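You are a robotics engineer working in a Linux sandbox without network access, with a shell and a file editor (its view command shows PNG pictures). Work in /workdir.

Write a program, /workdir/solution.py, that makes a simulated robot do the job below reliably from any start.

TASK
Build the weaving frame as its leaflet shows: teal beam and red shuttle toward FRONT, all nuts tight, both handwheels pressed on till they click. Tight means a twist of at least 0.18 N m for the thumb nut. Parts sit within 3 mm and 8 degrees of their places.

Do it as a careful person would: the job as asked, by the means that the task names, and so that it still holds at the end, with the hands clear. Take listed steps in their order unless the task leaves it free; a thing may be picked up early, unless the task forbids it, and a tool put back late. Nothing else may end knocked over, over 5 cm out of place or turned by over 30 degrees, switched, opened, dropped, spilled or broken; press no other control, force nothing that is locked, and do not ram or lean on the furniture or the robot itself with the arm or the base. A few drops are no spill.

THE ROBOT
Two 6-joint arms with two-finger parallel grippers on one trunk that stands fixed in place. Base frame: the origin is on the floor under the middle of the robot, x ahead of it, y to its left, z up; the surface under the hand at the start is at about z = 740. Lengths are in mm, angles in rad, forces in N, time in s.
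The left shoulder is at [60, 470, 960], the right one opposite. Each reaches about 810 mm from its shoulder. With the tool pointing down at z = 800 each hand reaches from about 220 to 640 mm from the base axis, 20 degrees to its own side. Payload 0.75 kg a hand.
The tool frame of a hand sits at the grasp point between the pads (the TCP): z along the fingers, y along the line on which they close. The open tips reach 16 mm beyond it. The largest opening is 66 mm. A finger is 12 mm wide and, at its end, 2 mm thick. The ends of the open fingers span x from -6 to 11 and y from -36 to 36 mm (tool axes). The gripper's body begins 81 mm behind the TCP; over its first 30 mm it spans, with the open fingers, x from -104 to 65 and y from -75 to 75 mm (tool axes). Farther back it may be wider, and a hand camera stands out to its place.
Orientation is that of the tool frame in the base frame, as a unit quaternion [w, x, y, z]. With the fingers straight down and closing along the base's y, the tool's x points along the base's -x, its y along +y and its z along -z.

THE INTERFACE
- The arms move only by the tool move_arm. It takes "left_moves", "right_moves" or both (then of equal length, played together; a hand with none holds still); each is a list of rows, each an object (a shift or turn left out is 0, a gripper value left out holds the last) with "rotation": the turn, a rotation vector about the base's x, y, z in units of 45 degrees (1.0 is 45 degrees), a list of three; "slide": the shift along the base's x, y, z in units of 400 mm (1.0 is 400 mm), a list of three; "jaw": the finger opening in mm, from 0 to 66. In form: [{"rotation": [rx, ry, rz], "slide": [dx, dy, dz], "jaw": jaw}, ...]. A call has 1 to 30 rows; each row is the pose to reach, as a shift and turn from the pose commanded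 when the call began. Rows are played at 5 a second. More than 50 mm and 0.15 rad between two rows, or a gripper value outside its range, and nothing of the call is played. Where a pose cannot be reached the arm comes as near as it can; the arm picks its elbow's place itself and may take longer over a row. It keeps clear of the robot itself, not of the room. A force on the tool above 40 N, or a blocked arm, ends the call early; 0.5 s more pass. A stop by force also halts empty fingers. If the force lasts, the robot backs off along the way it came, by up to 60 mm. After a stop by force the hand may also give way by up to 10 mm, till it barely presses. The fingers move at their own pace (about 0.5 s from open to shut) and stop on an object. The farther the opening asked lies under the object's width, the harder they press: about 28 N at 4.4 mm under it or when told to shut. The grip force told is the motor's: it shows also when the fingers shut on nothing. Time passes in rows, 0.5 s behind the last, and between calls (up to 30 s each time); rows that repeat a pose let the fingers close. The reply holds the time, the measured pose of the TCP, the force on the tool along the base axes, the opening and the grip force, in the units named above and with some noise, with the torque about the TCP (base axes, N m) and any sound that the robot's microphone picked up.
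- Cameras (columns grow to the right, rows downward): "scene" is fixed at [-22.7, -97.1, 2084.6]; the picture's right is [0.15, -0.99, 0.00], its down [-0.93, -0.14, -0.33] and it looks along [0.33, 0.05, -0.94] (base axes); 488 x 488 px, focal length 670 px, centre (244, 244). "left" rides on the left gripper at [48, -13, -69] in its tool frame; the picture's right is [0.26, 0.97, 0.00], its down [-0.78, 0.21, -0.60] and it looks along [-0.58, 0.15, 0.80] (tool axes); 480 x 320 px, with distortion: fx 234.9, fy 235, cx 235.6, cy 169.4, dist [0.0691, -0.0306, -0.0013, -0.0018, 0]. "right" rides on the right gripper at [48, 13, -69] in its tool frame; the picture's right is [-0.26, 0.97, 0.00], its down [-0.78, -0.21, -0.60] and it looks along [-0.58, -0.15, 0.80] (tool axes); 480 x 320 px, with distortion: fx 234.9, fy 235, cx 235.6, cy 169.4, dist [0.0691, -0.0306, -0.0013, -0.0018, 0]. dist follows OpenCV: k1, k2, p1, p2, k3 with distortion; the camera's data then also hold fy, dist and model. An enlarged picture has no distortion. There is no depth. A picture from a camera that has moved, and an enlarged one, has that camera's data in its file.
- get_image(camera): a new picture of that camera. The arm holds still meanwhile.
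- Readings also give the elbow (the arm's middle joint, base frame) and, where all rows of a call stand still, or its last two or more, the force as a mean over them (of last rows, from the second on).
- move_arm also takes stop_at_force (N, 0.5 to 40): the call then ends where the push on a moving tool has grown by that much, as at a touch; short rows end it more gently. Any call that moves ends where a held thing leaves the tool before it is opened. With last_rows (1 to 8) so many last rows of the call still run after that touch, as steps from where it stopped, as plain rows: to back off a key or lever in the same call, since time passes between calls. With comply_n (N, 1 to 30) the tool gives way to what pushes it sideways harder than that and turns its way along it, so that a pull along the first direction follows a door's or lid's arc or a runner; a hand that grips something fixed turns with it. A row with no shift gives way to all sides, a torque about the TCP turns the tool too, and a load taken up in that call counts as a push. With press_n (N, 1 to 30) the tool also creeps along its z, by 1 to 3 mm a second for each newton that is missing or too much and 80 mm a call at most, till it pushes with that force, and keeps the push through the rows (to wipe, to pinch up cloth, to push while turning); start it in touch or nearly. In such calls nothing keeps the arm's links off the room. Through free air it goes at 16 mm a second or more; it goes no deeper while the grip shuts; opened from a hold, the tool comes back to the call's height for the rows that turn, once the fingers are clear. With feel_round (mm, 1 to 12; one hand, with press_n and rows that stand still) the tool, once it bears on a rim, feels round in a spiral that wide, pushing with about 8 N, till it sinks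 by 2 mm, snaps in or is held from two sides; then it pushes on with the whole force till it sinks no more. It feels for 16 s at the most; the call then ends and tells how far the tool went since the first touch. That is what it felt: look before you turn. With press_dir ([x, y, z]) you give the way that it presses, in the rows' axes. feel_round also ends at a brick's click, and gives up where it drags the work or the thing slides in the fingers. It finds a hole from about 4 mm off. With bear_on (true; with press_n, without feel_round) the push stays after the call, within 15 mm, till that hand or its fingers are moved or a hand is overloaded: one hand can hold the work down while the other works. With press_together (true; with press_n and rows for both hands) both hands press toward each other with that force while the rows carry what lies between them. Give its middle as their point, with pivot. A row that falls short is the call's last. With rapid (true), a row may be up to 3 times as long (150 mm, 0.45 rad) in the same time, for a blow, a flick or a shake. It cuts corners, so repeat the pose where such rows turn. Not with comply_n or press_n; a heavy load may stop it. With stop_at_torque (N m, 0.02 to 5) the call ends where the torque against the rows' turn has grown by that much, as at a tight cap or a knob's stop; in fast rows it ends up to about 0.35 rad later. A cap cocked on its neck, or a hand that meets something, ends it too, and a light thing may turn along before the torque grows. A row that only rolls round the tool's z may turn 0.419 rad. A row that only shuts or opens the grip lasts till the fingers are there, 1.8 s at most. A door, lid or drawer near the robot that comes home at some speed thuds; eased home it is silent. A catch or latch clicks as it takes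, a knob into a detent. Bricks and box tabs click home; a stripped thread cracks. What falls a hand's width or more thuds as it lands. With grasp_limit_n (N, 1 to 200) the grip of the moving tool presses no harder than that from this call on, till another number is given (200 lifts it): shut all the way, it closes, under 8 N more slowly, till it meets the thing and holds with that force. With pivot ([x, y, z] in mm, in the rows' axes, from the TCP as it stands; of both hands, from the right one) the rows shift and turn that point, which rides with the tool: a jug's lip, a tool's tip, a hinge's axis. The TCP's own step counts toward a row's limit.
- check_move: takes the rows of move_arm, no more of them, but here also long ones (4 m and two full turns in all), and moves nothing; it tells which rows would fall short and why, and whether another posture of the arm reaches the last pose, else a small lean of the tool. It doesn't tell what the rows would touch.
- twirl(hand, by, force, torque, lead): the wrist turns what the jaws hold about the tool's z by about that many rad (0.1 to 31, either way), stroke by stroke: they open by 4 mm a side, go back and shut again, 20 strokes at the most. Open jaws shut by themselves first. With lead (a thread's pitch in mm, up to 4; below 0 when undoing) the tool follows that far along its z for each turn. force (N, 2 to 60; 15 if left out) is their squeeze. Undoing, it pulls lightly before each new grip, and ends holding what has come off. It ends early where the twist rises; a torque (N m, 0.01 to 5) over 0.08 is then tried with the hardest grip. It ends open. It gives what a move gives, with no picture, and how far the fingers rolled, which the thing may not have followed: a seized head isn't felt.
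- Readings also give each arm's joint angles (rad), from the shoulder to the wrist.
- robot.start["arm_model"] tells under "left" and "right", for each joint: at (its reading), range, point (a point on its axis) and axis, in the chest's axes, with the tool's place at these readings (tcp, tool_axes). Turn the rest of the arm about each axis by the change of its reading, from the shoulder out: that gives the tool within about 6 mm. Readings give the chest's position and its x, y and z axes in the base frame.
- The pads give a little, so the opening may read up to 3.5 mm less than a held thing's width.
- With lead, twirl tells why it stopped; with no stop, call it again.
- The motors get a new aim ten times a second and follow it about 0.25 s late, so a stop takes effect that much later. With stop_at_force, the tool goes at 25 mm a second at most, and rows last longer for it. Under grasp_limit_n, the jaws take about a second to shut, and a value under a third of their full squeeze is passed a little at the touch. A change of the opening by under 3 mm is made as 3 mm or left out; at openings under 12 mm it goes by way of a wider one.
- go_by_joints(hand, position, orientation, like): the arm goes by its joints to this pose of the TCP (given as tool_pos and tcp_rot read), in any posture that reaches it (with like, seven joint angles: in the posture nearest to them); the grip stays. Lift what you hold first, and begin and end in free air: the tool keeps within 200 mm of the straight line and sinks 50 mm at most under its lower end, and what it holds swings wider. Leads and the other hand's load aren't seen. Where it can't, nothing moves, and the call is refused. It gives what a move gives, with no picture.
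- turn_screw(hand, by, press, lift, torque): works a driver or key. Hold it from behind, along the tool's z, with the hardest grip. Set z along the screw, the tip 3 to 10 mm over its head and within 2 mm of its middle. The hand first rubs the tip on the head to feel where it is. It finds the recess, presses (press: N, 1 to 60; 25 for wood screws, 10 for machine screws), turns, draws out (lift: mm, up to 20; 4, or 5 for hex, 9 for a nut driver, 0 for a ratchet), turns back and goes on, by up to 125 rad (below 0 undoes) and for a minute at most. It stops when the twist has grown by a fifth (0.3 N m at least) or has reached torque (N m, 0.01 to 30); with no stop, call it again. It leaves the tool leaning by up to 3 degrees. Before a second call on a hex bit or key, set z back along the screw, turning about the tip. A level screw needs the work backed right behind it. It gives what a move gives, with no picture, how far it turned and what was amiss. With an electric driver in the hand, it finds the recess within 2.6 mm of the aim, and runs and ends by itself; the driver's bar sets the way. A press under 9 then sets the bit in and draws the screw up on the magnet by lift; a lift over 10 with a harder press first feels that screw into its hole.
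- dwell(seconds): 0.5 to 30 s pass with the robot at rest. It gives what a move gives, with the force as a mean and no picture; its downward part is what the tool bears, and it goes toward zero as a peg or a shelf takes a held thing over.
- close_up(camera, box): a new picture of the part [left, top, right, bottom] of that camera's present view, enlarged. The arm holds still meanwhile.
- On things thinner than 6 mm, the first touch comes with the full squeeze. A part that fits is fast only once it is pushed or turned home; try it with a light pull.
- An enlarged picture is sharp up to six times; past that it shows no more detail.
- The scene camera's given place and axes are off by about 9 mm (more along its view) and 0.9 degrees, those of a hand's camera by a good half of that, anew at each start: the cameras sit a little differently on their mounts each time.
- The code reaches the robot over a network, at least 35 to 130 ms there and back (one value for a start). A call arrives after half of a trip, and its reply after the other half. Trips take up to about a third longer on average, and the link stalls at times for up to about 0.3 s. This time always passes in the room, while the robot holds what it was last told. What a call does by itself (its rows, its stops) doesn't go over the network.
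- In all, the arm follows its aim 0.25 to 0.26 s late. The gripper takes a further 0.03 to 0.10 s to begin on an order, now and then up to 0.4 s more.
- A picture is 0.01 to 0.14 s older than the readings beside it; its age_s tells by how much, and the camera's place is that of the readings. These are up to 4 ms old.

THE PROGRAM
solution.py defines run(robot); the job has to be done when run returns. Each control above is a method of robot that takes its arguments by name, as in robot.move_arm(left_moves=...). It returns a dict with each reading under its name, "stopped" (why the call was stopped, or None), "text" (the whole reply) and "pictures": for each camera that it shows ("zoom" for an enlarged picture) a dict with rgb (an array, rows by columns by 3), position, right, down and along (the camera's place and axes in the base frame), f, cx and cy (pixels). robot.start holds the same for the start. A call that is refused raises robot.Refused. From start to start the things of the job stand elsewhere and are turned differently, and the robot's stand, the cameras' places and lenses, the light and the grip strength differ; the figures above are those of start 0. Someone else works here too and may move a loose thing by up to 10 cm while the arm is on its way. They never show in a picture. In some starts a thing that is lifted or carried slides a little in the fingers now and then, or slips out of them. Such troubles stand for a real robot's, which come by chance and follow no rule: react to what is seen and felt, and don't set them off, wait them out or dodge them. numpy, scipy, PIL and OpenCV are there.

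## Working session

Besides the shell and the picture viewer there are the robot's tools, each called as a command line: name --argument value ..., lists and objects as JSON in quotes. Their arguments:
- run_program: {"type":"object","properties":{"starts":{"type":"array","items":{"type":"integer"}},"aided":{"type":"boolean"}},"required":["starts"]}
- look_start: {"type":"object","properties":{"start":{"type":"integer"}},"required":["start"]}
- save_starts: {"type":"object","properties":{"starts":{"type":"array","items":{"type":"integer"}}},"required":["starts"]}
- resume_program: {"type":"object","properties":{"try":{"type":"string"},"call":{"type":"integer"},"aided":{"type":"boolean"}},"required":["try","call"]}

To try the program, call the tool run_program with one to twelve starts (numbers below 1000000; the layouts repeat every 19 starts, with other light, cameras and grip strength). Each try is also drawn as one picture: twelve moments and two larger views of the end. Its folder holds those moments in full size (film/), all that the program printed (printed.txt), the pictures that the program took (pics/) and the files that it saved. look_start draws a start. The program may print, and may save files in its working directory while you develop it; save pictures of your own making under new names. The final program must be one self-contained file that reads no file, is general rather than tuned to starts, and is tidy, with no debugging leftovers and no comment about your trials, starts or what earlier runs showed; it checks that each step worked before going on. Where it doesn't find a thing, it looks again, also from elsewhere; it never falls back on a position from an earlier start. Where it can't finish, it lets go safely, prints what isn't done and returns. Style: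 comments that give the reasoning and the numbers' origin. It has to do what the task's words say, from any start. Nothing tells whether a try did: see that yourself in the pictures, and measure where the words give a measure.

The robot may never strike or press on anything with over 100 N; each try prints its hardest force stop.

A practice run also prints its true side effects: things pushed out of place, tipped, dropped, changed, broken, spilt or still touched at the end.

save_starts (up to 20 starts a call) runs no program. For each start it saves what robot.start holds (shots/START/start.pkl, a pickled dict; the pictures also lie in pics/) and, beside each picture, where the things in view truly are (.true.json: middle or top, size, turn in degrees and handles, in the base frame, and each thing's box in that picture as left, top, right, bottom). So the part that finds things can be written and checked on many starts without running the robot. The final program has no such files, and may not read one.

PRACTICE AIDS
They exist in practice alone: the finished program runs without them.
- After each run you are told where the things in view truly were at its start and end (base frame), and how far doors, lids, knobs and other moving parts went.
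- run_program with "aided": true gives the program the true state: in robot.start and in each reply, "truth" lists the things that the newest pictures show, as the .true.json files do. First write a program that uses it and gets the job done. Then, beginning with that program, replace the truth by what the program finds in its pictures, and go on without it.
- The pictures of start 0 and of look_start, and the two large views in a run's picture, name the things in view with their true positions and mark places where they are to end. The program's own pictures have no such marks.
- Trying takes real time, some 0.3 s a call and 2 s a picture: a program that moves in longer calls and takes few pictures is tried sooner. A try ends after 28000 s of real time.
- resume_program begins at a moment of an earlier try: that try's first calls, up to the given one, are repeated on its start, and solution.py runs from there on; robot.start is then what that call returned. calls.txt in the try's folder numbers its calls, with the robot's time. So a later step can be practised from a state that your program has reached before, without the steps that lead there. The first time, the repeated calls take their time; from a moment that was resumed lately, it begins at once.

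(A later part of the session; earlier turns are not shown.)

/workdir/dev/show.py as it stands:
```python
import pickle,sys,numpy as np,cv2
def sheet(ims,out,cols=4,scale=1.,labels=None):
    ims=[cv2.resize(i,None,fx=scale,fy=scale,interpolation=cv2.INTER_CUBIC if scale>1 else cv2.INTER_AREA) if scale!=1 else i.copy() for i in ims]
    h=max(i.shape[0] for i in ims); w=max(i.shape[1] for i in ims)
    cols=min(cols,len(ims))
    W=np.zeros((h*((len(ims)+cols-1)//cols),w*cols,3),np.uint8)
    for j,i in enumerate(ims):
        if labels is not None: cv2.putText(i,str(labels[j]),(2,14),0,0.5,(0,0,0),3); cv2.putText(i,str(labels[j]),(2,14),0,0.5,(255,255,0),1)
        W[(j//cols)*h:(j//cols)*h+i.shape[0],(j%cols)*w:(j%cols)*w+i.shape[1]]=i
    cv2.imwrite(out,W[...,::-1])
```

```bash
cd /workdir; cat src/n_job.py; cat dev/devlog.py; cat dev/t80.py; cat dev/res.sh
```

```text
# ======================================================================================
# The job: the leaflet's steps in their order, and carrying on when one goes wrong.
# ======================================================================================

MAX_FAILURES = 14


class Job(Dragging):
    def __init__(self, robot):
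        super().__init__(robot)
        self.failures = 0
        self.settled = False  # whether the frame stands where it is to stand for the next part

    def places_for(self, part, heights, count):
        """Parking places. They stay the same from plan to plan, so that a relay keeps to its way."""
        return parking_places(part.name, heights, self.base.T, np.random.default_rng(self.failures), count)

    @property
    def due(self):
        """The seats of the present step that are not done."""
        waiting = [seat for seat in self.seats if not seat.done]
        return [seat for seat in waiting if seat.step == waiting[0].step]

    def best_move(self, relays):
        """The cheapest move toward a due seat, or None. A part in the hand comes first, and
        parts near the frame are used up early, since they hem it in."""
        held = [part for part in self.loose if part.holder is not None]
        moves, places = [], {}
        for part in held or self.loose:
            seats = [seat for seat in self.due if seat.name == part.name and seat.part is None]
            seats = [seat for seat in seats if self.at_seat(part, seat)] or seats
            if not seats:
                continue
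            if relays and part.name not in places:
                places[part.name] = self.places_for(part, self.heights(), 50)
            move = plan_move(self, part, seats, *places.get(part.name, ()))
            moves += [move] * bool(np.isfinite(move.cost))
        return min(moves, default=None, key=lambda move: move.cost + np.linalg.norm(
            move.part.middle - self.base.middle) / 400)

    def clearing_move(self, part, tracks=()):
        """The cheapest move that parks a part away from the frame's tracks, or None."""
        swept = [(self.base.shape, T) for track in tracks for T in track]
        places, prices = self.places_for(part, self.heights([part], swept), 60)
        if not places:
            return None
        prices += [max(280 - abs(T[1, 3]), 0) / 100 for T in places]
        move = plan_move(self, part, [], places, prices)
        return move if np.isfinite(move.cost) else None

    def carry_out(self, move):
        arm, part, seat = move.arm, move.part, move.seat
        log('MOVE', part.name, arm.name, move.cost, 'to', seat.T[:2, 3] if seat else move.goal[:3, 3], 'lean', move.grasp[:3, 2])  #DEV
        self.grudges[part, arm, move.number] += 0.5  # should the move fail, another is tried
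        if part.holder is None:
            self.take(move)
        if seat is None:
            self.park(move)
        else:
            seat.tried = True
            self.balks.append((arm, seat, self.base.T))
            self.fit_in(move)
            self.balks.pop()
        self.grudges[part, arm, move.number] -= 0.5

    def fit_in(self, move):
        if move.part.name == "wheel":
            return self.push_on(move)
        opening, witness = self.insert(move)
        if move.part.name == "nut":
            return self.start_nut(move.arm, move.seat)
        self.let_go(move.arm, opening)
        self.confirm(witness, move.part, move.seat)

    def serves_at(self, T, blockers):
        """Whether a due seat can be served with the frame there and those parts out of the way."""
        kept = [part.T for part in self.parts]
        self.put_frame(T)
        for part in blockers:
            part.T = self.spare_pose(part)
        serves = bool(self.best_move(False) or self.best_move(True))
        for part, T in zip(self.parts, kept):
            part.T = T
        return serves

    def spare_pose(self, part):
        """A stand-in for the place where a part will be parked: by the nearer front corner."""
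        return shift(*(np.array([-120, np.copysign(320, part.middle[1])]) - part.middle[:2])) @ part.T

    def make_way(self, stuck=(), thorough=False):
        """No part can go straight to its seat: relays one, clears the way or drags the frame."""
        planner, relay = DragPlanner(self, stuck), self.best_move(True)
        # A drag ends some 4 mm and 2 degrees off its plan.
        errors = [np.zeros(6)] if thorough else [np.r_[4, 0, 0, 0, 0, yaw] for yaw in both(2 * DEG)]
        for stand in planner.stands(90 if thorough else 30):
            blockers = [part for k, part in enumerate(planner.movable) if stand.blockers & 2 << k]
            if not stand.legs:
                if relay is not None:
                    break
                continue
            heights = self.heights(self.frame + self.aboard + blockers)
            grips = [planner.grip_for(leg, heights) for leg in stand.legs]
            if None in grips or not all(self.serves_at(nudge(stand.T, error), blockers) for error in errors):
                continue
            tracks = [planner.track(leg) for leg in stand.legs]
            log('PLAN', [(round(t[-1, 0, 3]), round(t[-1, 1, 3]), round(yaw_of(t[-1]) / DEG)) for t in tracks], [p.name for p in blockers], stand.score)  #DEV
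            if not blockers:
                self.settled = len(tracks) == 1
                return self.drag(*grips[0], tracks[0])
            move = next(filter(None, (self.clearing_move(part, tracks) for part in blockers)), None)
            return self.make_way((*stuck, *blockers), thorough) if move is None else self.carry_out(move)
        if relay is not None:
            self.settled = True
            return self.carry_out(relay)
        if not thorough:
            return self.make_way(stuck, True)
        raise Trouble(f"no way to bring the {self.due[0].name} to its place")

    def advance(self):
        for seat in self.due:
            if seat.part is not None:
                return self.tighten(seat)
        move = self.best_move(False) or self.settled and self.best_move(True)
        self.settled = bool(move) and move.seat is None
        return self.carry_out(move) if move else self.make_way()

    def withdraw(self, arm):
        """Frees a hand that is down among the parts, and takes it up. Returns the place
        where it lost its load, if it did."""
        arm.ease()
        if np.linalg.norm(arm.force) > 8:
            arm.sense()
            arm.ease()
        part, place = arm.load, None
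        if part is not None and arm.opening < GRASPS[part.name].widths[part.grasp] - 4.5:
            place = part.middle * (1, 1, 0)
            part.T = part.holder = arm.load = None
        elif part is not None and part.name == "side" and any(
                (np.abs(carry(inverse(self.base.T @ seat.T), part.world[:3, 3])) < (5, 5, 54)).all()
                for seat in self.due):
            self.release(arm, 0)  # deep on its studs, it would take the frame up with it
        for k in range(3):
            if self.heights().clear(arm.tool[None], arm.outline(), 12.0)[0]:
                break
            if arm.load is None and k == 0:
                arm.grip(arm.opening + 8)
            arm.home_in(backed_off(arm.tool, HOVER), 8, 2)
        return place

    def take_stock(self, place, suspect=None):
        """Looks whether the parts round a place are where they were. Returns the view."""
        view = self.look_at(place, 210)
        for part in self.parts[1:]:
            doubted = part is suspect or part.seat is None and part.T is not None and (
                np.linalg.norm((part.middle - place)[:2]) < 130)
            if not doubted or part.holder is not None or part.T is None:
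                continue
            if view is not None and self.measure([part], [view], doubt_at_rest(part), 6):
                continue
            close = self.look_at(part.middle, 170, 45)
            if close is None or not self.measure([part], [close], doubt_of(3, 3, 6, 6), 30):
                self.unseat(part)
                part.T = None
        return view

    def recover(self, trouble):
        """Gets the hands clear and brings what is known of the bench up to date."""
        place, suspect = trouble.place, trouble.suspect
        for arm in sorted(self.arms, key=lambda arm: arm.load is None):
            lost = self.withdraw(arm)
            place = place if lost is None else lost
        self.find_frame()
        if suspect is not None and suspect.T is not None and suspect is not self.base:
            if suspect.holder is None:
                place = suspect.middle
            else:
                self.find_load(suspect.holder)
        view = None if place is None else self.take_stock(place, suspect)
        self.find_all(self.parts, [view] * (view is not None), place)
        for part in self.frame[1:]:
            if not self.at_seat(part, part.seat):
                self.unseat(part)
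        for part, seat in itertools.product(self.loose, self.due):
            # A wheel counts only once it has been heard to click.
            if (part.name == seat.name != "wheel" and part.holder is None and seat.part is None
                    and self.at_seat(part, seat)):
                self.put_in(part, seat)

    def find_load(self, arm):
        """Looks for a part that has swung far in the fingers, against a plain background."""
        self.rest(arm)
        self.measure_load(arm, [arm.look()], 2.5)

    def inspect(self):
        """A last look at every part in its seat, from nearer by where it does not show."""
        self.find_frame()
        views = [self.look_at(self.base.middle + EZ * 30, 220, heading) for heading in (-50, 50)]
        views = [view for view in views if view is not None]
        for seat in self.seats:
            if not self.sits(seat.part, seat, views):
                self.confirm(None, seat.part, seat)

    def build(self):
        """Returns whether the frame was finished."""
        trouble = None
        for _ in range(150):
            try:
                if not self.surveyed:
                    self.survey()
                elif trouble is not None:
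                    self.recover(trouble)
                trouble = None
                checkpoint(self)  #DEV
                if not self.due:
                    self.inspect()
                    return True
                self.advance()
            except (Trouble, ArithmeticError, LookupError, ValueError, self.robot.Refused) as error:
                print(f"Trouble: {error}.")
                log('TROUBLE', str(error), '' if isinstance(error, Trouble) else __import__('traceback').format_exc())  #DEV
                checkpoint(self)  #DEV
                trouble = error if isinstance(error, Trouble) else Trouble(str(error))
                self.failures += 1
                if self.failures > MAX_FAILURES:
                    break
        return False

    def stand_down(self):
        """Sets down whatever the hands hold, and takes them away from the work."""
        for arm in sorted(self.arms, key=lambda arm: arm.load is not None):
            for step in (self.withdraw, self.put_down, self.rest):
                try:
                    step(arm)
                except Trouble as error:
                    print(f"Trouble: {error}.")

    def put_down(self, arm):
        if arm.load is not None:
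            move = self.clearing_move(arm.load)
            if move is None:
                raise Trouble(f"there is no place to set the {arm.load.name} down")
            self.park(move)


def run(robot):
    job = Job(robot)
    job = Job(_Counted(robot)); _LOG['bench'] = job  #DEV
    job.unfold()
    finished = job.build()
    job.stand_down()
    undone = [seat.name for seat in job.seats if not seat.done]
    log('END', finished, undone)  #DEV
    print("The weaving frame is built." if finished else f"Not done: {', '.join(undone) or 'the last check'}.")
import pickle as _pk, time as _tm, os as _os
np.set_printoptions(suppress=True,linewidth=200)
_LOGF=open('log.txt','w'); _T0=_tm.time(); _LOG=dict(n=0,calls=0,clock=0.,last=None)
def log(*a,view=None):
    if view is not None:
        _LOG['n']+=1; view.number=_LOG['n']; a=(f'#{view.number}',)+a
        _os.makedirs('views',exist_ok=True)
        b=_LOG.get('bench')
        _pk.dump(dict(rgb=cv2.imencode('.png',np.clip(np.rint(view.rgb/view.tint),0,255).astype(np.uint8))[1],tint=view.tint,f=view.f,centre=view.centre,T=view.T,
          things=[(t.name,t.T) for t in b.things if t.holder is None] if b else [],
          riders=[(t.name,T,2*t.shape.solids[1].corners[0,1] if t.name=='fingers' else None) for t,T in view.riders]),open(f'views/{view.number:03d}.pkl','wb'))
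    print(f'[{_LOG["calls"]} {_LOG["clock"]:.0f}s {_tm.time()-_T0:.0f}]',*[round(float(x),2) if isinstance(x,(float,np.floating)) else np.round(x,2) if isinstance(x,np.ndarray) else x for x in a],flush=True,file=_LOGF)
class _Counted:
    def __init__(s,r): s.r=r; s.start=r.start; s.Refused=r.Refused
    def __getattr__(s,k):
        def f(**kw):
            if _tm.time()-_T0>_LOG.get('limit',7000): log('OUT OF TIME'); raise RuntimeError('dev time limit')
            rep=getattr(s.r,k)(**kw); _LOG['calls']+=1; _LOG['clock']=rep.get('clock',_LOG['clock']); _LOG['last']=rep
            odd=[l for l in rep['text'].splitlines() if l.strip() and 'joints allow' not in l and 'stops so far' not in l and not l.startswith(('left_','right_','chest','clock'))]
            if k not in('close_up','check_move') and (rep.get('stopped') or odd): log('   >>',repr(rep.get('stopped')),' | '.join(odd)[:400])
            return rep
        return f
def checkpoint(b):
    _os.makedirs('state',exist_ok=True)
    d=dict(calls=_LOG['calls'],parts=[{k:(v.name if k=='holder' and v else b.seats.index(v) if k=='seat' and v else v) for k,v in p.__dict__.items() if k!='shape'} for p in b.parts],
      arms=[dict(model=a.model.__dict__,aim=a.aim,bias=a.bias,tint=a.tint,q=a.q) for a in b.arms],
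      done=[s.done for s in b.seats],tried=[s.tried for s in b.seats],
      extra={k:v for k,v in b.__dict__.items() if isinstance(v,(np.ndarray,int,float))})
    _pk.dump(d,open(f'state/{_LOG["calls"]}.pkl','wb')); log('CHECKPOINT',_LOG['calls'])
def restore(cls,robot,path):
    d=_pk.load(open(path,'rb')); robot.start['pictures']={'scene':None}
    g=globals(); old=g['find_mat']; g['find_mat']=lambda *a:pose((480,0,749)); b=cls(robot); g['find_mat']=old
    for a,s in zip(b.arms,d['arms']):
        a.model.__dict__.update(s['model']); a.aim,a.bias,a.tint,a.q=s['aim'],s['bias'],s['tint'],s['q']
        pass
    for p,s in zip(b.parts,d['parts']):
        p.__dict__.update(s)
        if p.T is not None: p.T=pose(p.T[:3,3],Rotation.from_matrix(p.T[:3,:3]).as_matrix())
        if p.holder: p.holder=[a for a in b.arms if a.name==p.holder][0]; p.holder.load=p
        if p.seat is not None: p.seat=b.seats[p.seat]; p.seat.part=p
    for s,f in zip(b.seats,d.get('done',[s.part is not None for s in b.seats])): s.done=f
    for s,f in zip(b.seats,d.get('tried',[])): s.tried=f
    g['_T0']=_tm.time()
    b.surveyed=True; b.__dict__.update(d['extra']); _LOG['calls']=d['calls']; _LOG['bench']=b
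    return b
from core import *
ims=[]
for s in sys.argv[1:] or sorted(os.listdir('../shots'),key=int):
    st=pickle.load(open(f'../shots/{s}/start.pkl','rb'))
    pic=st['pictures']['scene']
    t0=time.time(); M=find_mat(pic,749.)
    tr=json.load(open(f'../shots/{s}/pics/000_scene.true.json'))
    if s=='62': print(json.dumps(tr)[:1500])
    v=View(pic,camera_pose(pic))
    print(s,None if M is None else (M[:2,3],round(yaw_of(M)/DEG)),'blue',v.blue.sum(),round(time.time()-t0,1))
    if s in('62','71','200'):
        im=pic['rgb'].copy(); b=np.dstack([v.blue*255]*3).astype(np.uint8)
        c=v.project(carry(M,[(a*169,b_*359,0) for a,b_ in((1,1),(1,-1),(-1,-1),(-1,1))]))
        cv2.polylines(im,[np.rint(c).astype(np.int32)],True,(255,0,0),1)
        ims.append(np.r_[im,b])
cv2.imwrite('/workdir/pics/a.png',np.concatenate(ims,1)[...,::-1])
#!/bin/bash
# res.sh run call : build a resume of that checkpoint
d=$(ls -d /workdir/runs/$1* | head -1)
cat > /tmp/res.py <<E
def run(robot):
    b=restore(Job,_Counted(robot),'$d/state/$2.pkl')
    $3
    ok=b.build(); log('END',ok,[s.name for s in b.seats if not s.done]); print('END',ok,[s.name for s in b.seats if not s.done])
    b.stand_down()
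E
/workdir/mk.sh /tmp/res.py; echo $(basename $d) $2
```

```bash
cd /workdir; cat src/k_handling.py
```

```text
# ======================================================================================
# Taking parts, setting them down and putting them in.
# ======================================================================================

FRAME_SEEN = 0.6  # from afar; a frame that is off along its long edges reaches 0.5
BEARING = 7.0  # N upward; in free air the reading stays within 4 N
# The heights over its seat at which a part can catch on the frame: on the studs' tips, on
# the sides' tops with its shoulders, and on the rims of its slots.
CATCHES = {"side": (66,), "teal beam": (27, 20), "cream beam": (27, 20), "cap": (21, 6),
           "nut": (9,), "heddle": (34, 27), "shuttle": (20, 12), "shed stick": (20, 12)}
SLATS, BEAMS = ("heddle", "shuttle", "shed stick"), ("teal beam", "cream beam")


def apart(shape, A, B, weights=1):
    """How far any corner of a shape's box moves from one pose to the other."""
    corners = list(itertools.product(*zip(shape.low, shape.high)))
    return np.linalg.norm((carry(A, corners) - carry(B, corners)) * weights, axis=1).max()


def doubt_at_rest(part, mm=2.0):
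    """The longer a lying part is, the less it can be tilted from how it was last seen."""
    half, axes = (part.shape.high - part.shape.low) / 2, part.T[:3, :3]
    tilts = mm * np.minimum(1.5 * DEG, 0.6 / np.hypot(np.roll(half, 1), np.roll(half, 2)))
    spread = doubt_of(mm, mm / 2, 0, mm)
    spread[3:, 3:] += axes * tilts ** 2 @ axes.T
    return spread


def twin_like(name, T, like):
    """Of the poses that are the same as T for that part, the one nearest to another."""
    twins = GRASPS[name].twins if name in GRASPS else [pose()]
    if len(twins) > 2:  # round
        axis = unit(turn_of(twins[1]))
        return T @ spin(axis, turn_of(inverse(T) @ like) @ axis)
    return min(T @ twins, key=lambda twin: size_of(gap(twin, like))[1])


class Handling(Bench):
    def __init__(self, robot):
        super().__init__(robot)
        self.seats = [Seat(step, *seat) for step, seats in enumerate(STEPS) for seat in seats]
        self.rng = np.random.default_rng(0)
        self.grudges = collections.Counter()  # added costs of the grasps that have failed
        self.looked_into = []  # places on the mat that have seemed odd
        self.balks = []  # the arm, the seat and the frame's pose wherever a part did not go in

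    @property
    def frame(self):
        return [self.base] + [seat.part for seat in self.seats if seat.part is not None]

    @property
    def loose(self):
        return [part for part in self.parts[1:] if part.seat is None]

    @property
    def aboard(self):
        """The loose parts that lie on the base, and go where it goes."""
        return [part for part in self.loose if part.holder is None and part.T is not None
                and (np.abs(carry(inverse(self.base.T), part.middle)[:2]) < (115, 86)).all()]

    def put_frame(self, T):
        motion = T @ inverse(self.base.T)
        for part in self.frame + self.aboard:
            part.T = motion @ part.T

    def haunts(self, name):
        """A part that is lost may have stayed at a seat to which it was brought."""
        return super().haunts(name) + [self.base.T @ shift(y=-6 * (name == "wheel")) @ seat.last_held
                                       for seat in self.seats
                                       if seat.name == name and seat.tried and seat.part is None]

    def at_seat(self, part, seat):
        """Whether a part sits in a seat; a nut may be anywhere on its stud, a wheel on its stub."""
        off = (inverse(self.base.T @ seat.T) @ part.world)[:3, 3]
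        play = {"nut": EZ * np.clip(off[2], 0, 9), "wheel": EY * np.clip(off[1], -13, 0)}
        place = self.base.T @ pose(play.get(part.name, 0 * EZ)) @ seat.T
        return apart(part.shape, part.world, twin_like(part.name, place, part.world)) < 4

    def put_in(self, part, seat):
        part.seat, seat.part, seat.done = seat, part, part.name != "nut"
        if seat.done:
            part.T = twin_like(part.name, self.base.T @ seat.T, part.T)

    def unseat(self, part):
        if part.seat is not None:
            part.seat.part, part.seat.done, part.seat = None, False, None

    def measure(self, group, views, spread, tries=12, enough=ENOUGH):
        """Fits a group of things in the views; if they show poorly, then also from poses
        round about. Returns whether they showed."""
        start = [thing.world for thing in group]
        best = (-np.inf, 0, start)
        for k in range(tries + 1):
            wide = spread * (4 if k else 1)
            off = self.rng.multivariate_normal(np.zeros(6), wide) * min(k, 0.5 + k / 8)
            motion = nudge(start[0], off) @ inverse(start[0])
            poses, _, merit = fit(group, views, self.things, wide, (6.0, 3.0, 1.5),
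                                  [motion @ T for T in start], start=start[0])
            if len(group) == 1:
                poses[0] = twin_like(group[0].name, poses[0], start[0])
            # An unlikely pose has to agree with the pictures clearly better than a likely one.
            off = gap(start[0], poses[0])
            score = merit - 0.04 * (k > 0) - min(0.008 * off @ np.linalg.solve(spread, off), 0.12)
            best = max(best, (score, merit, poses), key=lambda entry: entry[0])
            if best[1] > SURE - 0.02 * k:
                break
        log('  measure', group[0].name, len(group), 'tries', k, best[1], gap(start[0], best[2][0]) * [1, 1, 1, 1e3, 1e3, 1e3])  #DEV
        if best[1] > enough:
            for thing, T in zip(group, best[2]):
                thing.T = T if thing.holder is None else inverse(thing.holder.tool) @ T
        return best[1] > enough

    def measure_load(self, arm, views, doubt=1.0, enough=ENOUGH):
        """A held part may slide between the fingers and swing about their closing line; else
        they keep it in their middle and square to their faces."""
        part, axes = arm.load, arm.tool[:3, :3]
        grasp = GRASPS[part.name].poses[part.grasp] @ pose(PINCH)
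        part.T = nudge(pose(PINCH), gap(pose(PINCH), part.T @ grasp) * (1, 0, 1, 0, 1, 0)) @ inverse(grasp)
        lever = part.world[:3, 3] - carry(arm.tool, PINCH)
        slopes = np.block([[axes, np.cross(axes.T, lever).T], [np.zeros((3, 3)), axes]])
        # A nut's tilt hardly shows, and its weight has no lever to swing it.
        swings = [0.5, 0.7, 1.0] if part.name == "nut" else [0.8, 3.0, 0.6] if part.name in SLATS else [1.5, 3.0, 1.0]
        spread = slopes @ np.diag(np.r_[1.5, 0.5, 1.5, np.array(swings) * DEG] ** 2) @ slopes.T
        if not self.measure([part], views, spread * doubt ** 2, int(12 * doubt ** 2), enough):
            raise Trouble(f"the {part.name} does not show in the hand", part)
        part.grasp, twin = GRASPS[part.name].nearest(inverse(part.T), part.grasp)
        part.T = part.T @ twin

    def measure_frame(self, view):
        """From close by, many of the frame's edges are wood on wood and do not show."""
        return self.measure(self.frame, [view], doubt_of(0.7, 0.15, 0.04, 0.3), 0, enough=0.4)

    def find_frame(self, *arms):
        """Steps back for a view of the whole frame, and searches for it if it has moved."""
        last, views = self.base.T, []
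        riders = [(part, inverse(last) @ part.T) for part in self.frame[1:]]
        rest = [thing for thing in self.things if thing not in self.frame + self.aboard]
        for distance, heading in ((240, None), (300, 45), (300, -45), (380, 0)):
            for arm in arms or self.nearest_arms(self.base.middle):
                view = self.view_of(arm, self.base.middle, distance, heading)
                if view is not None:
                    views.append(view)
                    break
            else:
                continue
            best = try_at(self.base, last, views, rest, 1, riders)
            if best[0] < FRAME_SEEN:
                places = [shift(x, y) @ last for x, y in itertools.product((-26, 0, 26), repeat=2)]
                places += [T for T in likely_places("base", views, rest, self.heights(self.parts), 2)
                           if T[:3, 0] @ last[:3, 0] > 0]
                for rough in (1.8, 1):
                    tries = sorted((try_at(self.base, T, views, rest, rough, riders) for T in places),
                                   key=lambda pair: -pair[0])
                    best, places = tries[0], [T for _, T in tries[:3]]
            log('  frame', best[0], gap(last, best[1]) * [1, 1, 1, 1e3, 1e3, 1e3])  #DEV
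            if best[0] > (FRAME_SEEN if len(views) < 3 else ENOUGH):
                self.put_frame(flat(*best[1][:2, 3], 0, yaw_of(best[1])))
                self.measure_frame(view)
                return
        raise Trouble("the frame is not to be found", self.base)

    def check_mat(self, view):
        """Someone else may have put a part where the mat is taken to be bare."""
        taken = cv2.dilate(np.uint8(covered(view, view.stage(self.things))), np.ones((15, 15))) > 0
        red, _, blue = cv2.split(cv2.GaussianBlur(view.rgb, (0, 0), 1.2))
        # In deep shade the mat is no longer blue, but it does not turn warm.
        odd = covered(view, [(Thing("mat's top", MAT_TOP), pose())]) & ~taken & (red > 1.05 * blue + 8)
        spots = on_level(view, np.argwhere(cv2.erode(np.uint8(odd), np.ones((7, 7))))[:, ::-1], 0.0)
        for place in self.looked_into:
            spots = spots[np.linalg.norm(spots - place, axis=1) > 30]
        area = (view.depth(spots) ** 2).sum() / view.f ** 2
        log('  odd', area)  #DEV
        if area > 200:  # mm², two fifths of a nut
            self.looked_into.append(spots[np.linalg.norm(spots - np.median(spots, 0), axis=1).argmin()])
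            raise Trouble("something unknown lies on the mat", place=self.looked_into[-1])

    def reach_for(self, arm, thing, grasp):
        """Brings the open fingers down round a thing that was just measured. The shoulder
        sticks and then slips, now and then too far; then the hand comes in anew."""
        goal = thing.T @ grasp
        for within in (2.5, 3.0, 4.0):
            arm.line(backed_off(goal, 25), backed_off(goal, 9), pace=14)
            for off in (5, 1.3, 0.3, 0.3):
                if off > 1 or size_of(gap(arm.tool @ pose(PINCH), goal @ pose(PINCH)))[0] > 1.3:
                    arm.steer(backed_off(goal, off), PINCH)
            miss = carry(inverse(goal) @ arm.tool, PINCH) - PINCH
            log('  reached', miss)  #DEV
            if np.linalg.norm(miss) < within:
                return
        raise Trouble(f"the fingers did not get round the {thing.name}", thing)

    def take(self, move):
        arm, part = move.arm, move.part
        part.T = planned = part.T @ move.twin
        opening = squeeze((part.T @ move.grasp)[None], move.width, self.heights([part]))[1][0]
        self.travel(arm, arm.model.joints(backed_off(part.T @ move.grasp, HOVER)), opening)
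        view = arm.look()
        if not self.measure([part], [view], doubt_at_rest(part)):
            raise Trouble(f"the {part.name} is not where it was", part)
        self.check_mat(view)
        if apart(part.shape, planned, part.T) > 6:
            raise Trouble(f"the {part.name} lies otherwise than planned for")
        self.reach_for(arm, part, move.grasp)
        lying = inverse(arm.tool) @ part.T
        arm.grip(0)
        log('  gripped', arm.opening, move.width)  #DEV
        # The tips may come down on the shuttle's yarn, which is 4.5 mm thicker than its wood.
        if not -4.5 < arm.opening - move.width < 3 + 3 * (part.name == "shuttle"):
            raise Trouble(f"the fingers shut to {arm.opening} mm on the {part.name}", part)
        part.T, part.grasp, part.holder, arm.load = lying, move.number, arm, part
        if not (part.name == "wheel" and move.seat is not None and self.at_seat(part, move.seat)):
            arm.line(shift(z=35) @ arm.tool, pace=12)
            self.measure_load(arm, [arm.look()])

    def release(self, arm, opening):
        part = arm.load
        if part is not None:
            part.T, part.holder, arm.load = part.world, None, None
        arm.grip(max(opening, arm.opening + 4.5))

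    def let_go(self, arm, opening):
        self.release(arm, opening)
        arm.line(backed_off(arm.tool, 12), backed_off(arm.tool, HOVER), pace=12)

    def best_twin(self, arm, goal, back=np.zeros(3)):
        """The twin of a goal that suits the load as it lies in the hand, and the opening with
        which to let go there. The load comes from so far back."""
        part, grasps = arm.load, GRASPS[arm.load.name]
        goals, heights = goal @ grasps.twins, self.heights()
        tools = goals @ inverse(part.T)
        for judged in (tools, goals @ grasps.poses[part.grasp]):
            cost, openings = squeeze(judged, grasps.widths[part.grasp], heights)
            cost += np.maximum(strain(arm, judged), strain(arm, pose(back) @ judged))
            cost += 0.1 * np.abs(arm.model.joints(tools) - arm.q).max(1)
            cost[~(bearable(arm, tools, heights) & bearable(arm, pose(back) @ tools, heights))] = np.inf
            if part.name == "nut":  # the first stroke has to be long enough to start the thread
                cost -= 0.3 * arm.side * arm.model.joints(tools)[:, 5]
            if np.isfinite(cost.min()):
                return goals[cost.argmin()], openings[cost.argmin()]
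        raise Trouble(f"as it lies in the hand, the {part.name} cannot be set down as planned")

    def lower(self, arm, goal, point, end, stride=2.5):
        """Steers the load down till a point of it is at that height over its goal, or till it
        bears on something. Returns the height at which it stays."""
        at, target = carry(arm.load.T, point), carry(goal, point)
        off = carry(arm.tool, at) - target
        owed = 0.0  # how far the arm has fallen behind; friction alone accounts for up to 8 mm
        for _ in range(60):
            if off[2] < end + 0.5 or arm.force[2] > BEARING or owed > (11 if arm.force[2] > 3 else 20):
                break
            step = min(stride / max(np.linalg.norm(off[:2]), 1), off[2] - end + 0.7)
            arm.steer(shift(z=off[2] - step) @ goal @ inverse(arm.load.T), at)
            before, off = off, carry(arm.tool, at) - target
            owed = max(owed + 0.8 * step - (before - off)[2], 0)
        log('  lowered', off[2], 'of', end, 'owed', owed, gap(arm.load.world, goal) * [1, 1, 1, 1e3, 1e3, 1e3], arm.force)  #DEV
        return off[2]

    def park(self, move):
        arm, part = move.arm, move.part
        goal, opening = self.best_twin(arm, move.goal)
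        self.travel(arm, arm.model.joints(shift(z=30) @ goal @ inverse(part.T)))
        view = arm.look()
        self.measure_load(arm, [view])
        self.check_mat(view)
        goal = twin_like(part.name, goal, part.world)
        arm.line(shift(z=4) @ goal @ inverse(part.T), pace=12)
        self.lower(arm, goal, part.shape.middle, 0.5)
        self.let_go(arm, opening)
        part.T = lay(part.name, part.T, self.heights([part]))
        if not self.measure([part], [arm.look()], doubt_at_rest(part, 2.5)):
            raise Trouble(f"the {part.name} is not where it was set down", part)

    def side_views(self, arm, part, T, more=(), shunned=()):
        """The joint readings and tool poses from which an arm's camera sees the face of a long
        part at pose T, best first, and their costs. more: what else may hide it."""
        target, points = carry(T, part.shape.middle), carry(T, SKINS[part.name][::5])
        q, poses = (np.concatenate(v) for v in zip(*[self.outlooks(arm, target, far)[:2]
                                                     for far in (190, 230, 280)]))
        mount = arm.model.mount()
        cameras = (poses @ mount)[:, :3, 3]
        sight = unit(target - cameras)
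        cost = (np.linalg.norm(target - cameras, axis=1) / 150 + 0.15 * np.abs(q - arm.q).max(1)
                + 4 * np.linalg.norm(np.abs(sight @ T[:3, :3]) - (0.66, 0.3, 0.69), axis=1))
        for view in shunned:
            cost += 1.5 * (sight @ unit(target - view.T[:3, 3]) > np.cos(15 * DEG))
        # Both ends should be in the picture, and clear of the fingers.
        ends = inverse(poses @ mount) @ T @ np.array([[0, 0], both(75), [12, 12], [1, 1]])
        ends = (ends[:, :3] / ends[:, 2:3]).swapaxes(1, 2).reshape(-1, 3)
        lost = cast([(Thing("fingers", fingers_shape(WIDEST)), inverse(mount))], np.zeros(3), ends)[1] != UNKNOWN
        cost += (lost | (np.abs(ends[:, :2]) > (0.95, 0.66)).any(1)).reshape(-1, 2).sum(1)
        stage = [(thing, thing.T) for thing in self.frame if thing is not part] + list(more)
        cells = np.rint(6 * sight) @ (400, 20, 1)
        for cell in np.unique(cells):
            camera = cameras[cells == cell].mean(0)
            met = cast(stage, camera, unit(points - camera))[0]
            cost[cells == cell] += 6 * np.mean(met < np.linalg.norm(points - camera, axis=1) - 4)
        best = np.argsort(cost)[:900]
        best = best[self.heights().clear(poses[best], arm.outline(), 12.0)]
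        return q[best], poses[best], cost[best]

    def watch(self, arm, goal):
        """A hand's camera sees a slat that it holds only edge-on, so the other one comes to
        look at it from the side, where nothing hides its goal. Returns whether it could."""
        other, tool = arm.other, goal @ inverse(arm.load.T)
        q, poses, cost = self.side_views(other, arm.load, shift(z=12) @ goal,
                                         [(Thing("body", BODY), tool), arm.riders(tool)[0]])
        free = (other.off_other_arm(q) > 130) & (other.off_other(poses, other.outline()) > 60)
        log('  watch', free.sum(), cost[free][:1])  #DEV
        if free.any():
            self.travel(other, q[free][0], WIDEST, alone=False)
        return free.any()

    def look_across(self, part, shunned):
        """A view of a long part from the side, by either arm, and from elsewhere than before."""
        offers = [(cost[0], arm, q[0]) for arm in self.arms
                  for q, _, cost in [self.side_views(arm, part, part.T, (), shunned)] if len(q)]
        if not offers:
            return None
        _, arm, q = min(offers, key=lambda offer: offer[0])
        self.travel(arm, q, WIDEST)
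        return arm.look()

    def measure_both(self, arm, watched):
        """Measures the frame and the load over it. Returns whether the frame showed."""
        views = [arm.other.look()] if watched else []
        views.append(arm.look())
        shows = [self.measure_frame(view) for view in views]
        if watched and all(shows):
            # The cameras differ by half a millimetre; the frame brings them to agree.
            seen = fit(self.frame, views[:1], self.things, doubt_of(0.7, 0.3, 0.04, 0.3), (3.0, 1.5))
            views[0].T = self.base.T @ inverse(seen[0][0]) @ views[0].T
        self.measure_load(arm, views, enough=0.38)  # against the frame, wood shows poorly
        return any(shows)

    def hover(self, arm, goal, height):
        """Takes the load straight up to a height over its goal, and only then squares it."""
        part = arm.load
        tool = shift(z=height) @ goal @ inverse(part.T)
        low = carry(part.world, part.shape.corners)[:, 2].min() - carry(goal, part.shape.corners)[:, 2].min()
        if low < height:
            arm.line(shift(z=height + 5 - low) @ arm.tool, pace=10)
        arm.line(shift(z=5) @ tool, tool, pace=12)
        if size_of(gap(arm.tool, tool))[0] > 8 and arm.home_in(shift(z=3) @ tool, 4) > 8:
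            raise Trouble(f"the {arm.name} arm does not get the {part.name} over its place")

    def guided(self, part, goal):
        """Past a catch the frame itself guides a part, and knows better than the cameras. The
        goal, moved to where the part is in the ways that are settled."""
        off, axes = gap(goal, part.world), self.base.T[:3, :3]
        passed = [catch > off[2] + 2.5 for catch in CATCHES[part.name]]
        settled = (passed[-1] or passed[0] and part.name == "cap", passed[0], 0)
        aside = axes @ (np.clip(off[:3] @ axes, -4, 4) * settled)
        return nudge(goal, np.r_[aside, 0, 0, np.clip(off[5], -0.05, 0.05) * passed[-1]])

    def sink(self, arm, goal, depth):
        """Lowers the load to a height over its goal, feeling for the way where it catches.
        Returns whether it got there. The hand's height tells, however the load has swung."""
        part = arm.load
        for _ in range(4):
            height = self.lower(arm, self.guided(part, goal), np.zeros(3), depth, 2.0)
            if height < max(depth + 1.5, 2.5):
                return True
            # A nut sinks too little to be felt, and what is jammed only needs a small shake.
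            if part.name == "nut" or not arm.feel_in(part.T[:3, 3], -EZ, 1 / max(part.shape.radius, 45),
                                                     1 if height < CATCHES[part.name][-1] - 12 else 3):
                break
        return False

    def insert(self, move):
        """Lowers the load into its seat, with a look after each place where it can catch.
        Returns the opening with which to let go, and the arm that has the better view."""
        arm, part, seat = move.arm, move.part, move.seat
        catches, floor = CATCHES[part.name], LET_GO["nut"] * (part.name == "nut")
        goal, opening = self.best_twin(arm, self.base.T @ seat.last_held)
        place = shift(z=-LET_GO.get(part.name, 0)) @ inverse(self.base.T) @ goal
        over = shift(z=catches[0] + 20) @ place @ inverse(part.T)
        self.travel(arm, arm.model.joints(self.base.T @ over))
        watched, stalled, failures = False, False, 0
        for peck in range(24):
            if not watched and (failures == 3 or peck == 0 and part.name in SLATS):
                watched = self.watch(arm, self.base.T @ place)
            # The hand and its load may hide nearly all of the frame.
            shows = self.measure_both(arm, watched)
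            if not shows and peck == 0:
                self.find_frame(arm)
                self.travel(arm, arm.model.joints(self.base.T @ over))
                watched = watched and self.watch(arm, self.base.T @ place)
                shows = self.measure_both(arm, watched)
            if not shows and watched:
                raise Trouble("the frame is not where it was", self.base)
            goal = twin_like(part.name, self.base.T @ place, part.world)
            goal = nudge(goal, _LOG.get('inject', np.zeros(6)))  #DEV
            height = part.world[2, 3] - goal[2, 3]
            tilted = apart(part.shape, part.world, shift(z=height) @ self.guided(part, goal)) > 3
            if part.name in SLATS + BEAMS:  # with both ends in their slots, it cannot go astray
                tilted &= height + STUD_Y * abs(part.world[2, 1]) > catches[-1] - 2
            log('  peck', peck, 'height', height, tilted, gap(part.world, goal) * [1, 1, 1, 1e3, 1e3, 1e3])  #DEV
            if part.name == "nut" and height < floor + 1.5 and not tilted:
                return opening, arm
            if peck == 0 or tilted or stalled:
                failures += peck > 0
                if failures > 8:
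                    break
                # What the cameras cannot tell is found by trying to the side, spread evenly.
                aside = 0.6 * np.sqrt(failures) * np.exp(2.4j * failures)
                goal = shift(aside.real, aside.imag) @ goal
                if not bearable(arm, np.array([shift(z=floor) @ goal @ inverse(part.T)]), self.heights())[0]:
                    raise Trouble(f"the {part.name} has turned too far in the fingers")
                height = catches[0] + 7
                self.hover(arm, goal, height)
            depth = max([catch - 4.5 for catch in catches if catch < height + 2.5], default=0)
            if depth == 0 and height > 10:
                arm.line(shift(z=4) @ self.guided(part, goal) @ inverse(part.T), pace=8)
            # A long part that keeps catching with one end is put in by feel alone.
            if depth < floor + 3 or failures > 1 and part.name in SLATS + BEAMS:
                depth = floor
            stalled = not self.sink(arm, goal, depth)
            # A side that binds on its studs would take the frame up with it; let go, it drops.
            binds = part.name == "side" and part.world[2, 3] - goal[2, 3] < catches[0] - 12
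            if depth == 0 and (binds or not stalled):
                return opening, arm.other if watched else arm
        raise Trouble(f"the {part.name} does not go in", part)

    def sits(self, part, seat, views):
        """Whether these views show a part in a seat."""
        part.T = goal = twin_like(part.name, self.base.T @ seat.T, part.T)
        if part.name in SLATS + BEAMS:
            # Its long edges agree in part even with one end, or both, on top of the sides.
            rise = CATCHES[part.name][-1]
            poses = [goal @ shift(z=up * rise) @ spin(EX, tip * rise / 140)
                     for up, tip in ((0, 0), (0.5, 1), (0.5, -1), (1, 0))]
            merits = np.array([[fit([part], [view], self.things, doubt_of(1.2, 0.8, 0.3, 0.8), (3.0, 1.5), [T])[2]
                                for T in poses] for view in views])
            seated, *others = merits.sum(0)
            part.T = poses[merits.sum(0).argmax()]
            log('  SEATED?', part.name, merits.round(2).tolist())  #DEV
            return merits[:, 0].max() > 0.42 and seated > max(others) + 0.16 - 0.04 * len(views)
        shows = self.measure([part], views, doubt_at_rest(part, 1.2) + doubt_of(0, 1.3, 0, 0))
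        log('  SEATED?', part.name, shows, apart(part.shape, part.T, goal), gap(goal, part.T) * [1, 1, 1, 1e3, 1e3, 1e3])  #DEV
        if not (shows and apart(part.shape, part.T, goal) < 4):
            return False
        part.T = goal
        return True

    def confirm(self, arm, part, seat):
        """Looks whether a part that was let go sits in its seat: from where an arm is, if one
        is given, and from elsewhere if need be."""
        long, views = part.name in SLATS + BEAMS, []
        for k, heading in enumerate((None,) * (arm is not None) + (60, -60, 0)):
            if k == 1 + long:  # the frame itself may have been moved
                self.find_frame()
            if heading is None:
                view = arm.look()
            else:
                view = self.look_across(part, views) if long else self.look_at(part.middle, 150, heading)
            if view is not None:
                self.measure_frame(view)
                views = views * long + [view]
                if self.sits(part, seat, views):
                    return None if part.seat else self.put_in(part, seat)
        self.unseat(part)
        raise Trouble(f"the {part.name} does not sit in its place", part)
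```

```bash
cd /workdir; cat dev/core.py | head -70; ls runs | tail -40; grep -n "MAT_HALF\|GRID_HALF" src/b_*.py; grep -h "look " runs/057*71*/log.txt | head -20
```

```text
import sys,os,pickle,time,json,glob
sys.path.insert(0,'/workdir/dev')
for f in sorted(glob.glob('/workdir/src/*.py')): exec(compile(open(f).read(),f,'exec'))
np.set_printoptions(suppress=True,linewidth=200)
def log(*a,view=None): print(*[round(float(x),2) if isinstance(x,(float,np.floating)) else np.round(x,2) if isinstance(x,np.ndarray) else x for x in a])
from show import sheet
campose=camera_pose; VERBOSE=False
def load_view(path):
    d=pickle.load(open(path,'rb')); d['rgb']=cv2.imdecode(d['rgb'],1) if d['rgb'].ndim<3 else d['rgb']; v=View(dict(rgb=d['rgb'],f=d['f'],cx=d['centre'][0]+.5,cy=d['centre'][1]+.5),d['T'],d['tint'])
    v.riders=[(Thing(n,fingers_shape(w) if n=='fingers' else BODY if n=='body' else SHAPES[n],T),T) for n,T,w in d['riders']]; v.things=[Thing(n,SHAPES[n],T) for n,T in d.get('things',[])]; return v
def overlay(view,things,sc=2,only=None,gain=1):
    im=cv2.resize(np.clip(view.rgb*gain,0,255).astype(np.uint8),None,fx=sc,fy=sc,interpolation=cv2.INTER_CUBIC)
    st=view.stage(things)
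    for t,_ in st:
        if only and t.name not in only or t.name in('table','body'): continue
        e=Edges(view,st,t,1.5,spacing=4./sc)
        if not e.count: continue
        off,w=e.nearest(np.zeros(e.count),1.3)
        for (u,v),ww in zip(view.project(e.points),w):
            cv2.circle(im,(int(round(((u+.5)*sc-.5)*16)),int(round(((v+.5)*sc-.5)*16))),12,(0,255,0) if ww>.25 else (255,0,255),-1,cv2.LINE_AA,4)
    return im
040_start8
041_start8
042_start8
043_start8
044_start8
045_start8
046_start8
047_start8
048_start8
049_start38
049_start39
049_start40
049_start41
049_start42
049_start43
049_start45
049_start47
049_start48
049_start51
049_start53
049_start56
050_start39
051_start39
052_start39
053_start39
054_start39
055_start39
056_start39
057_start61
057_start62
057_start63
057_start65
057_start66
057_start67
057_start68
057_start69
057_start71
057_start73
057_start74
057_start75
src/b_things.py:4:TABLE_Z, MAT_HALF, GRID_HALF = -9.0, np.array([169.0, 359.2]), np.array([160, 350])
src/b_things.py:59:    solids = [box(both(MAT_HALF[0]), both(MAT_HALF[1]), (TABLE_Z, 0), "mat"),
[8 8s 10] #1 look left True [ 14.6   3.5   1.7 -40.1  32.5 -10.3] 2
[10 10s 12] #2 look left True [ 0.   0.9  0.2  0.6 -0.7 -0.5] 1
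[12 14s 16] #3 look left True [ 0.2  0.5  0.2 -1.2 -0.4 -0.2] 0
[14 17s 18] #4 look left True [ 0.4  0.2 -0.1 -1.4  2.8 -0.2] 0
[16 20s 21] #5 look left True [-0.1 -0.   0.4  0.9 -0.4 -0.1] 0
[18 23s 24] #6 look left True [-0.3  0.4 -0.3 -0.4 -0.7 -1.2] 1
[20 26s 27] #7 look left True [-0.1 -0.1  0.1  0.8 -0.8  0.4] 0
[22 29s 30] #8 look left True [-0.2  0.4 -0.  -0.2 -1.2 -0.2] 1
[30 38s 39] #9 look right True [ -4.7   1.1   3.2  47.5  28.9 -14.3] 2
[32 40s 41] #10 look right False [0. 0. 0. 0. 0. 0.] False
[34 44s 45] #11 look right True [-2.6 24.  -0.5  3.1 -2.3  2.3] 107
[36 46s 49] #12 look right False [-14.2  19.2  -2.6   1.2   9.1  -1.6] 210
[38 49s 52] #13 look right True [  1.6 -17.3  -2.6   1.1   7.7  -3.3] 56
[40 52s 55] #14 look right False [ 15.2 -25.    0.4 -29.5  53.4  -6.4] 1071
[42 56s 59] #15 look right False [-12.2 -12.   -1.8  11.9 -18.6 -13.6] 249
[44 58s 62] #16 look right True [-10.    5.3  -1.8 -16.1 -27.   -3.6] 97
[46 91s 202] #17 look right False [0. 0. 0. 0. 0. 0.] False
[49 116s 240] #18 look left True [-0.1 -0.  -0.5  0.9  1.8  0.6] 1
[51 140s 279] #19 look left True [ 0.2  0.1  0.2 -0.7  1.1 -0.5] 0
[54 165s 330] #20 look right False [0. 0. 0. 0. 0. 0.] False
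```

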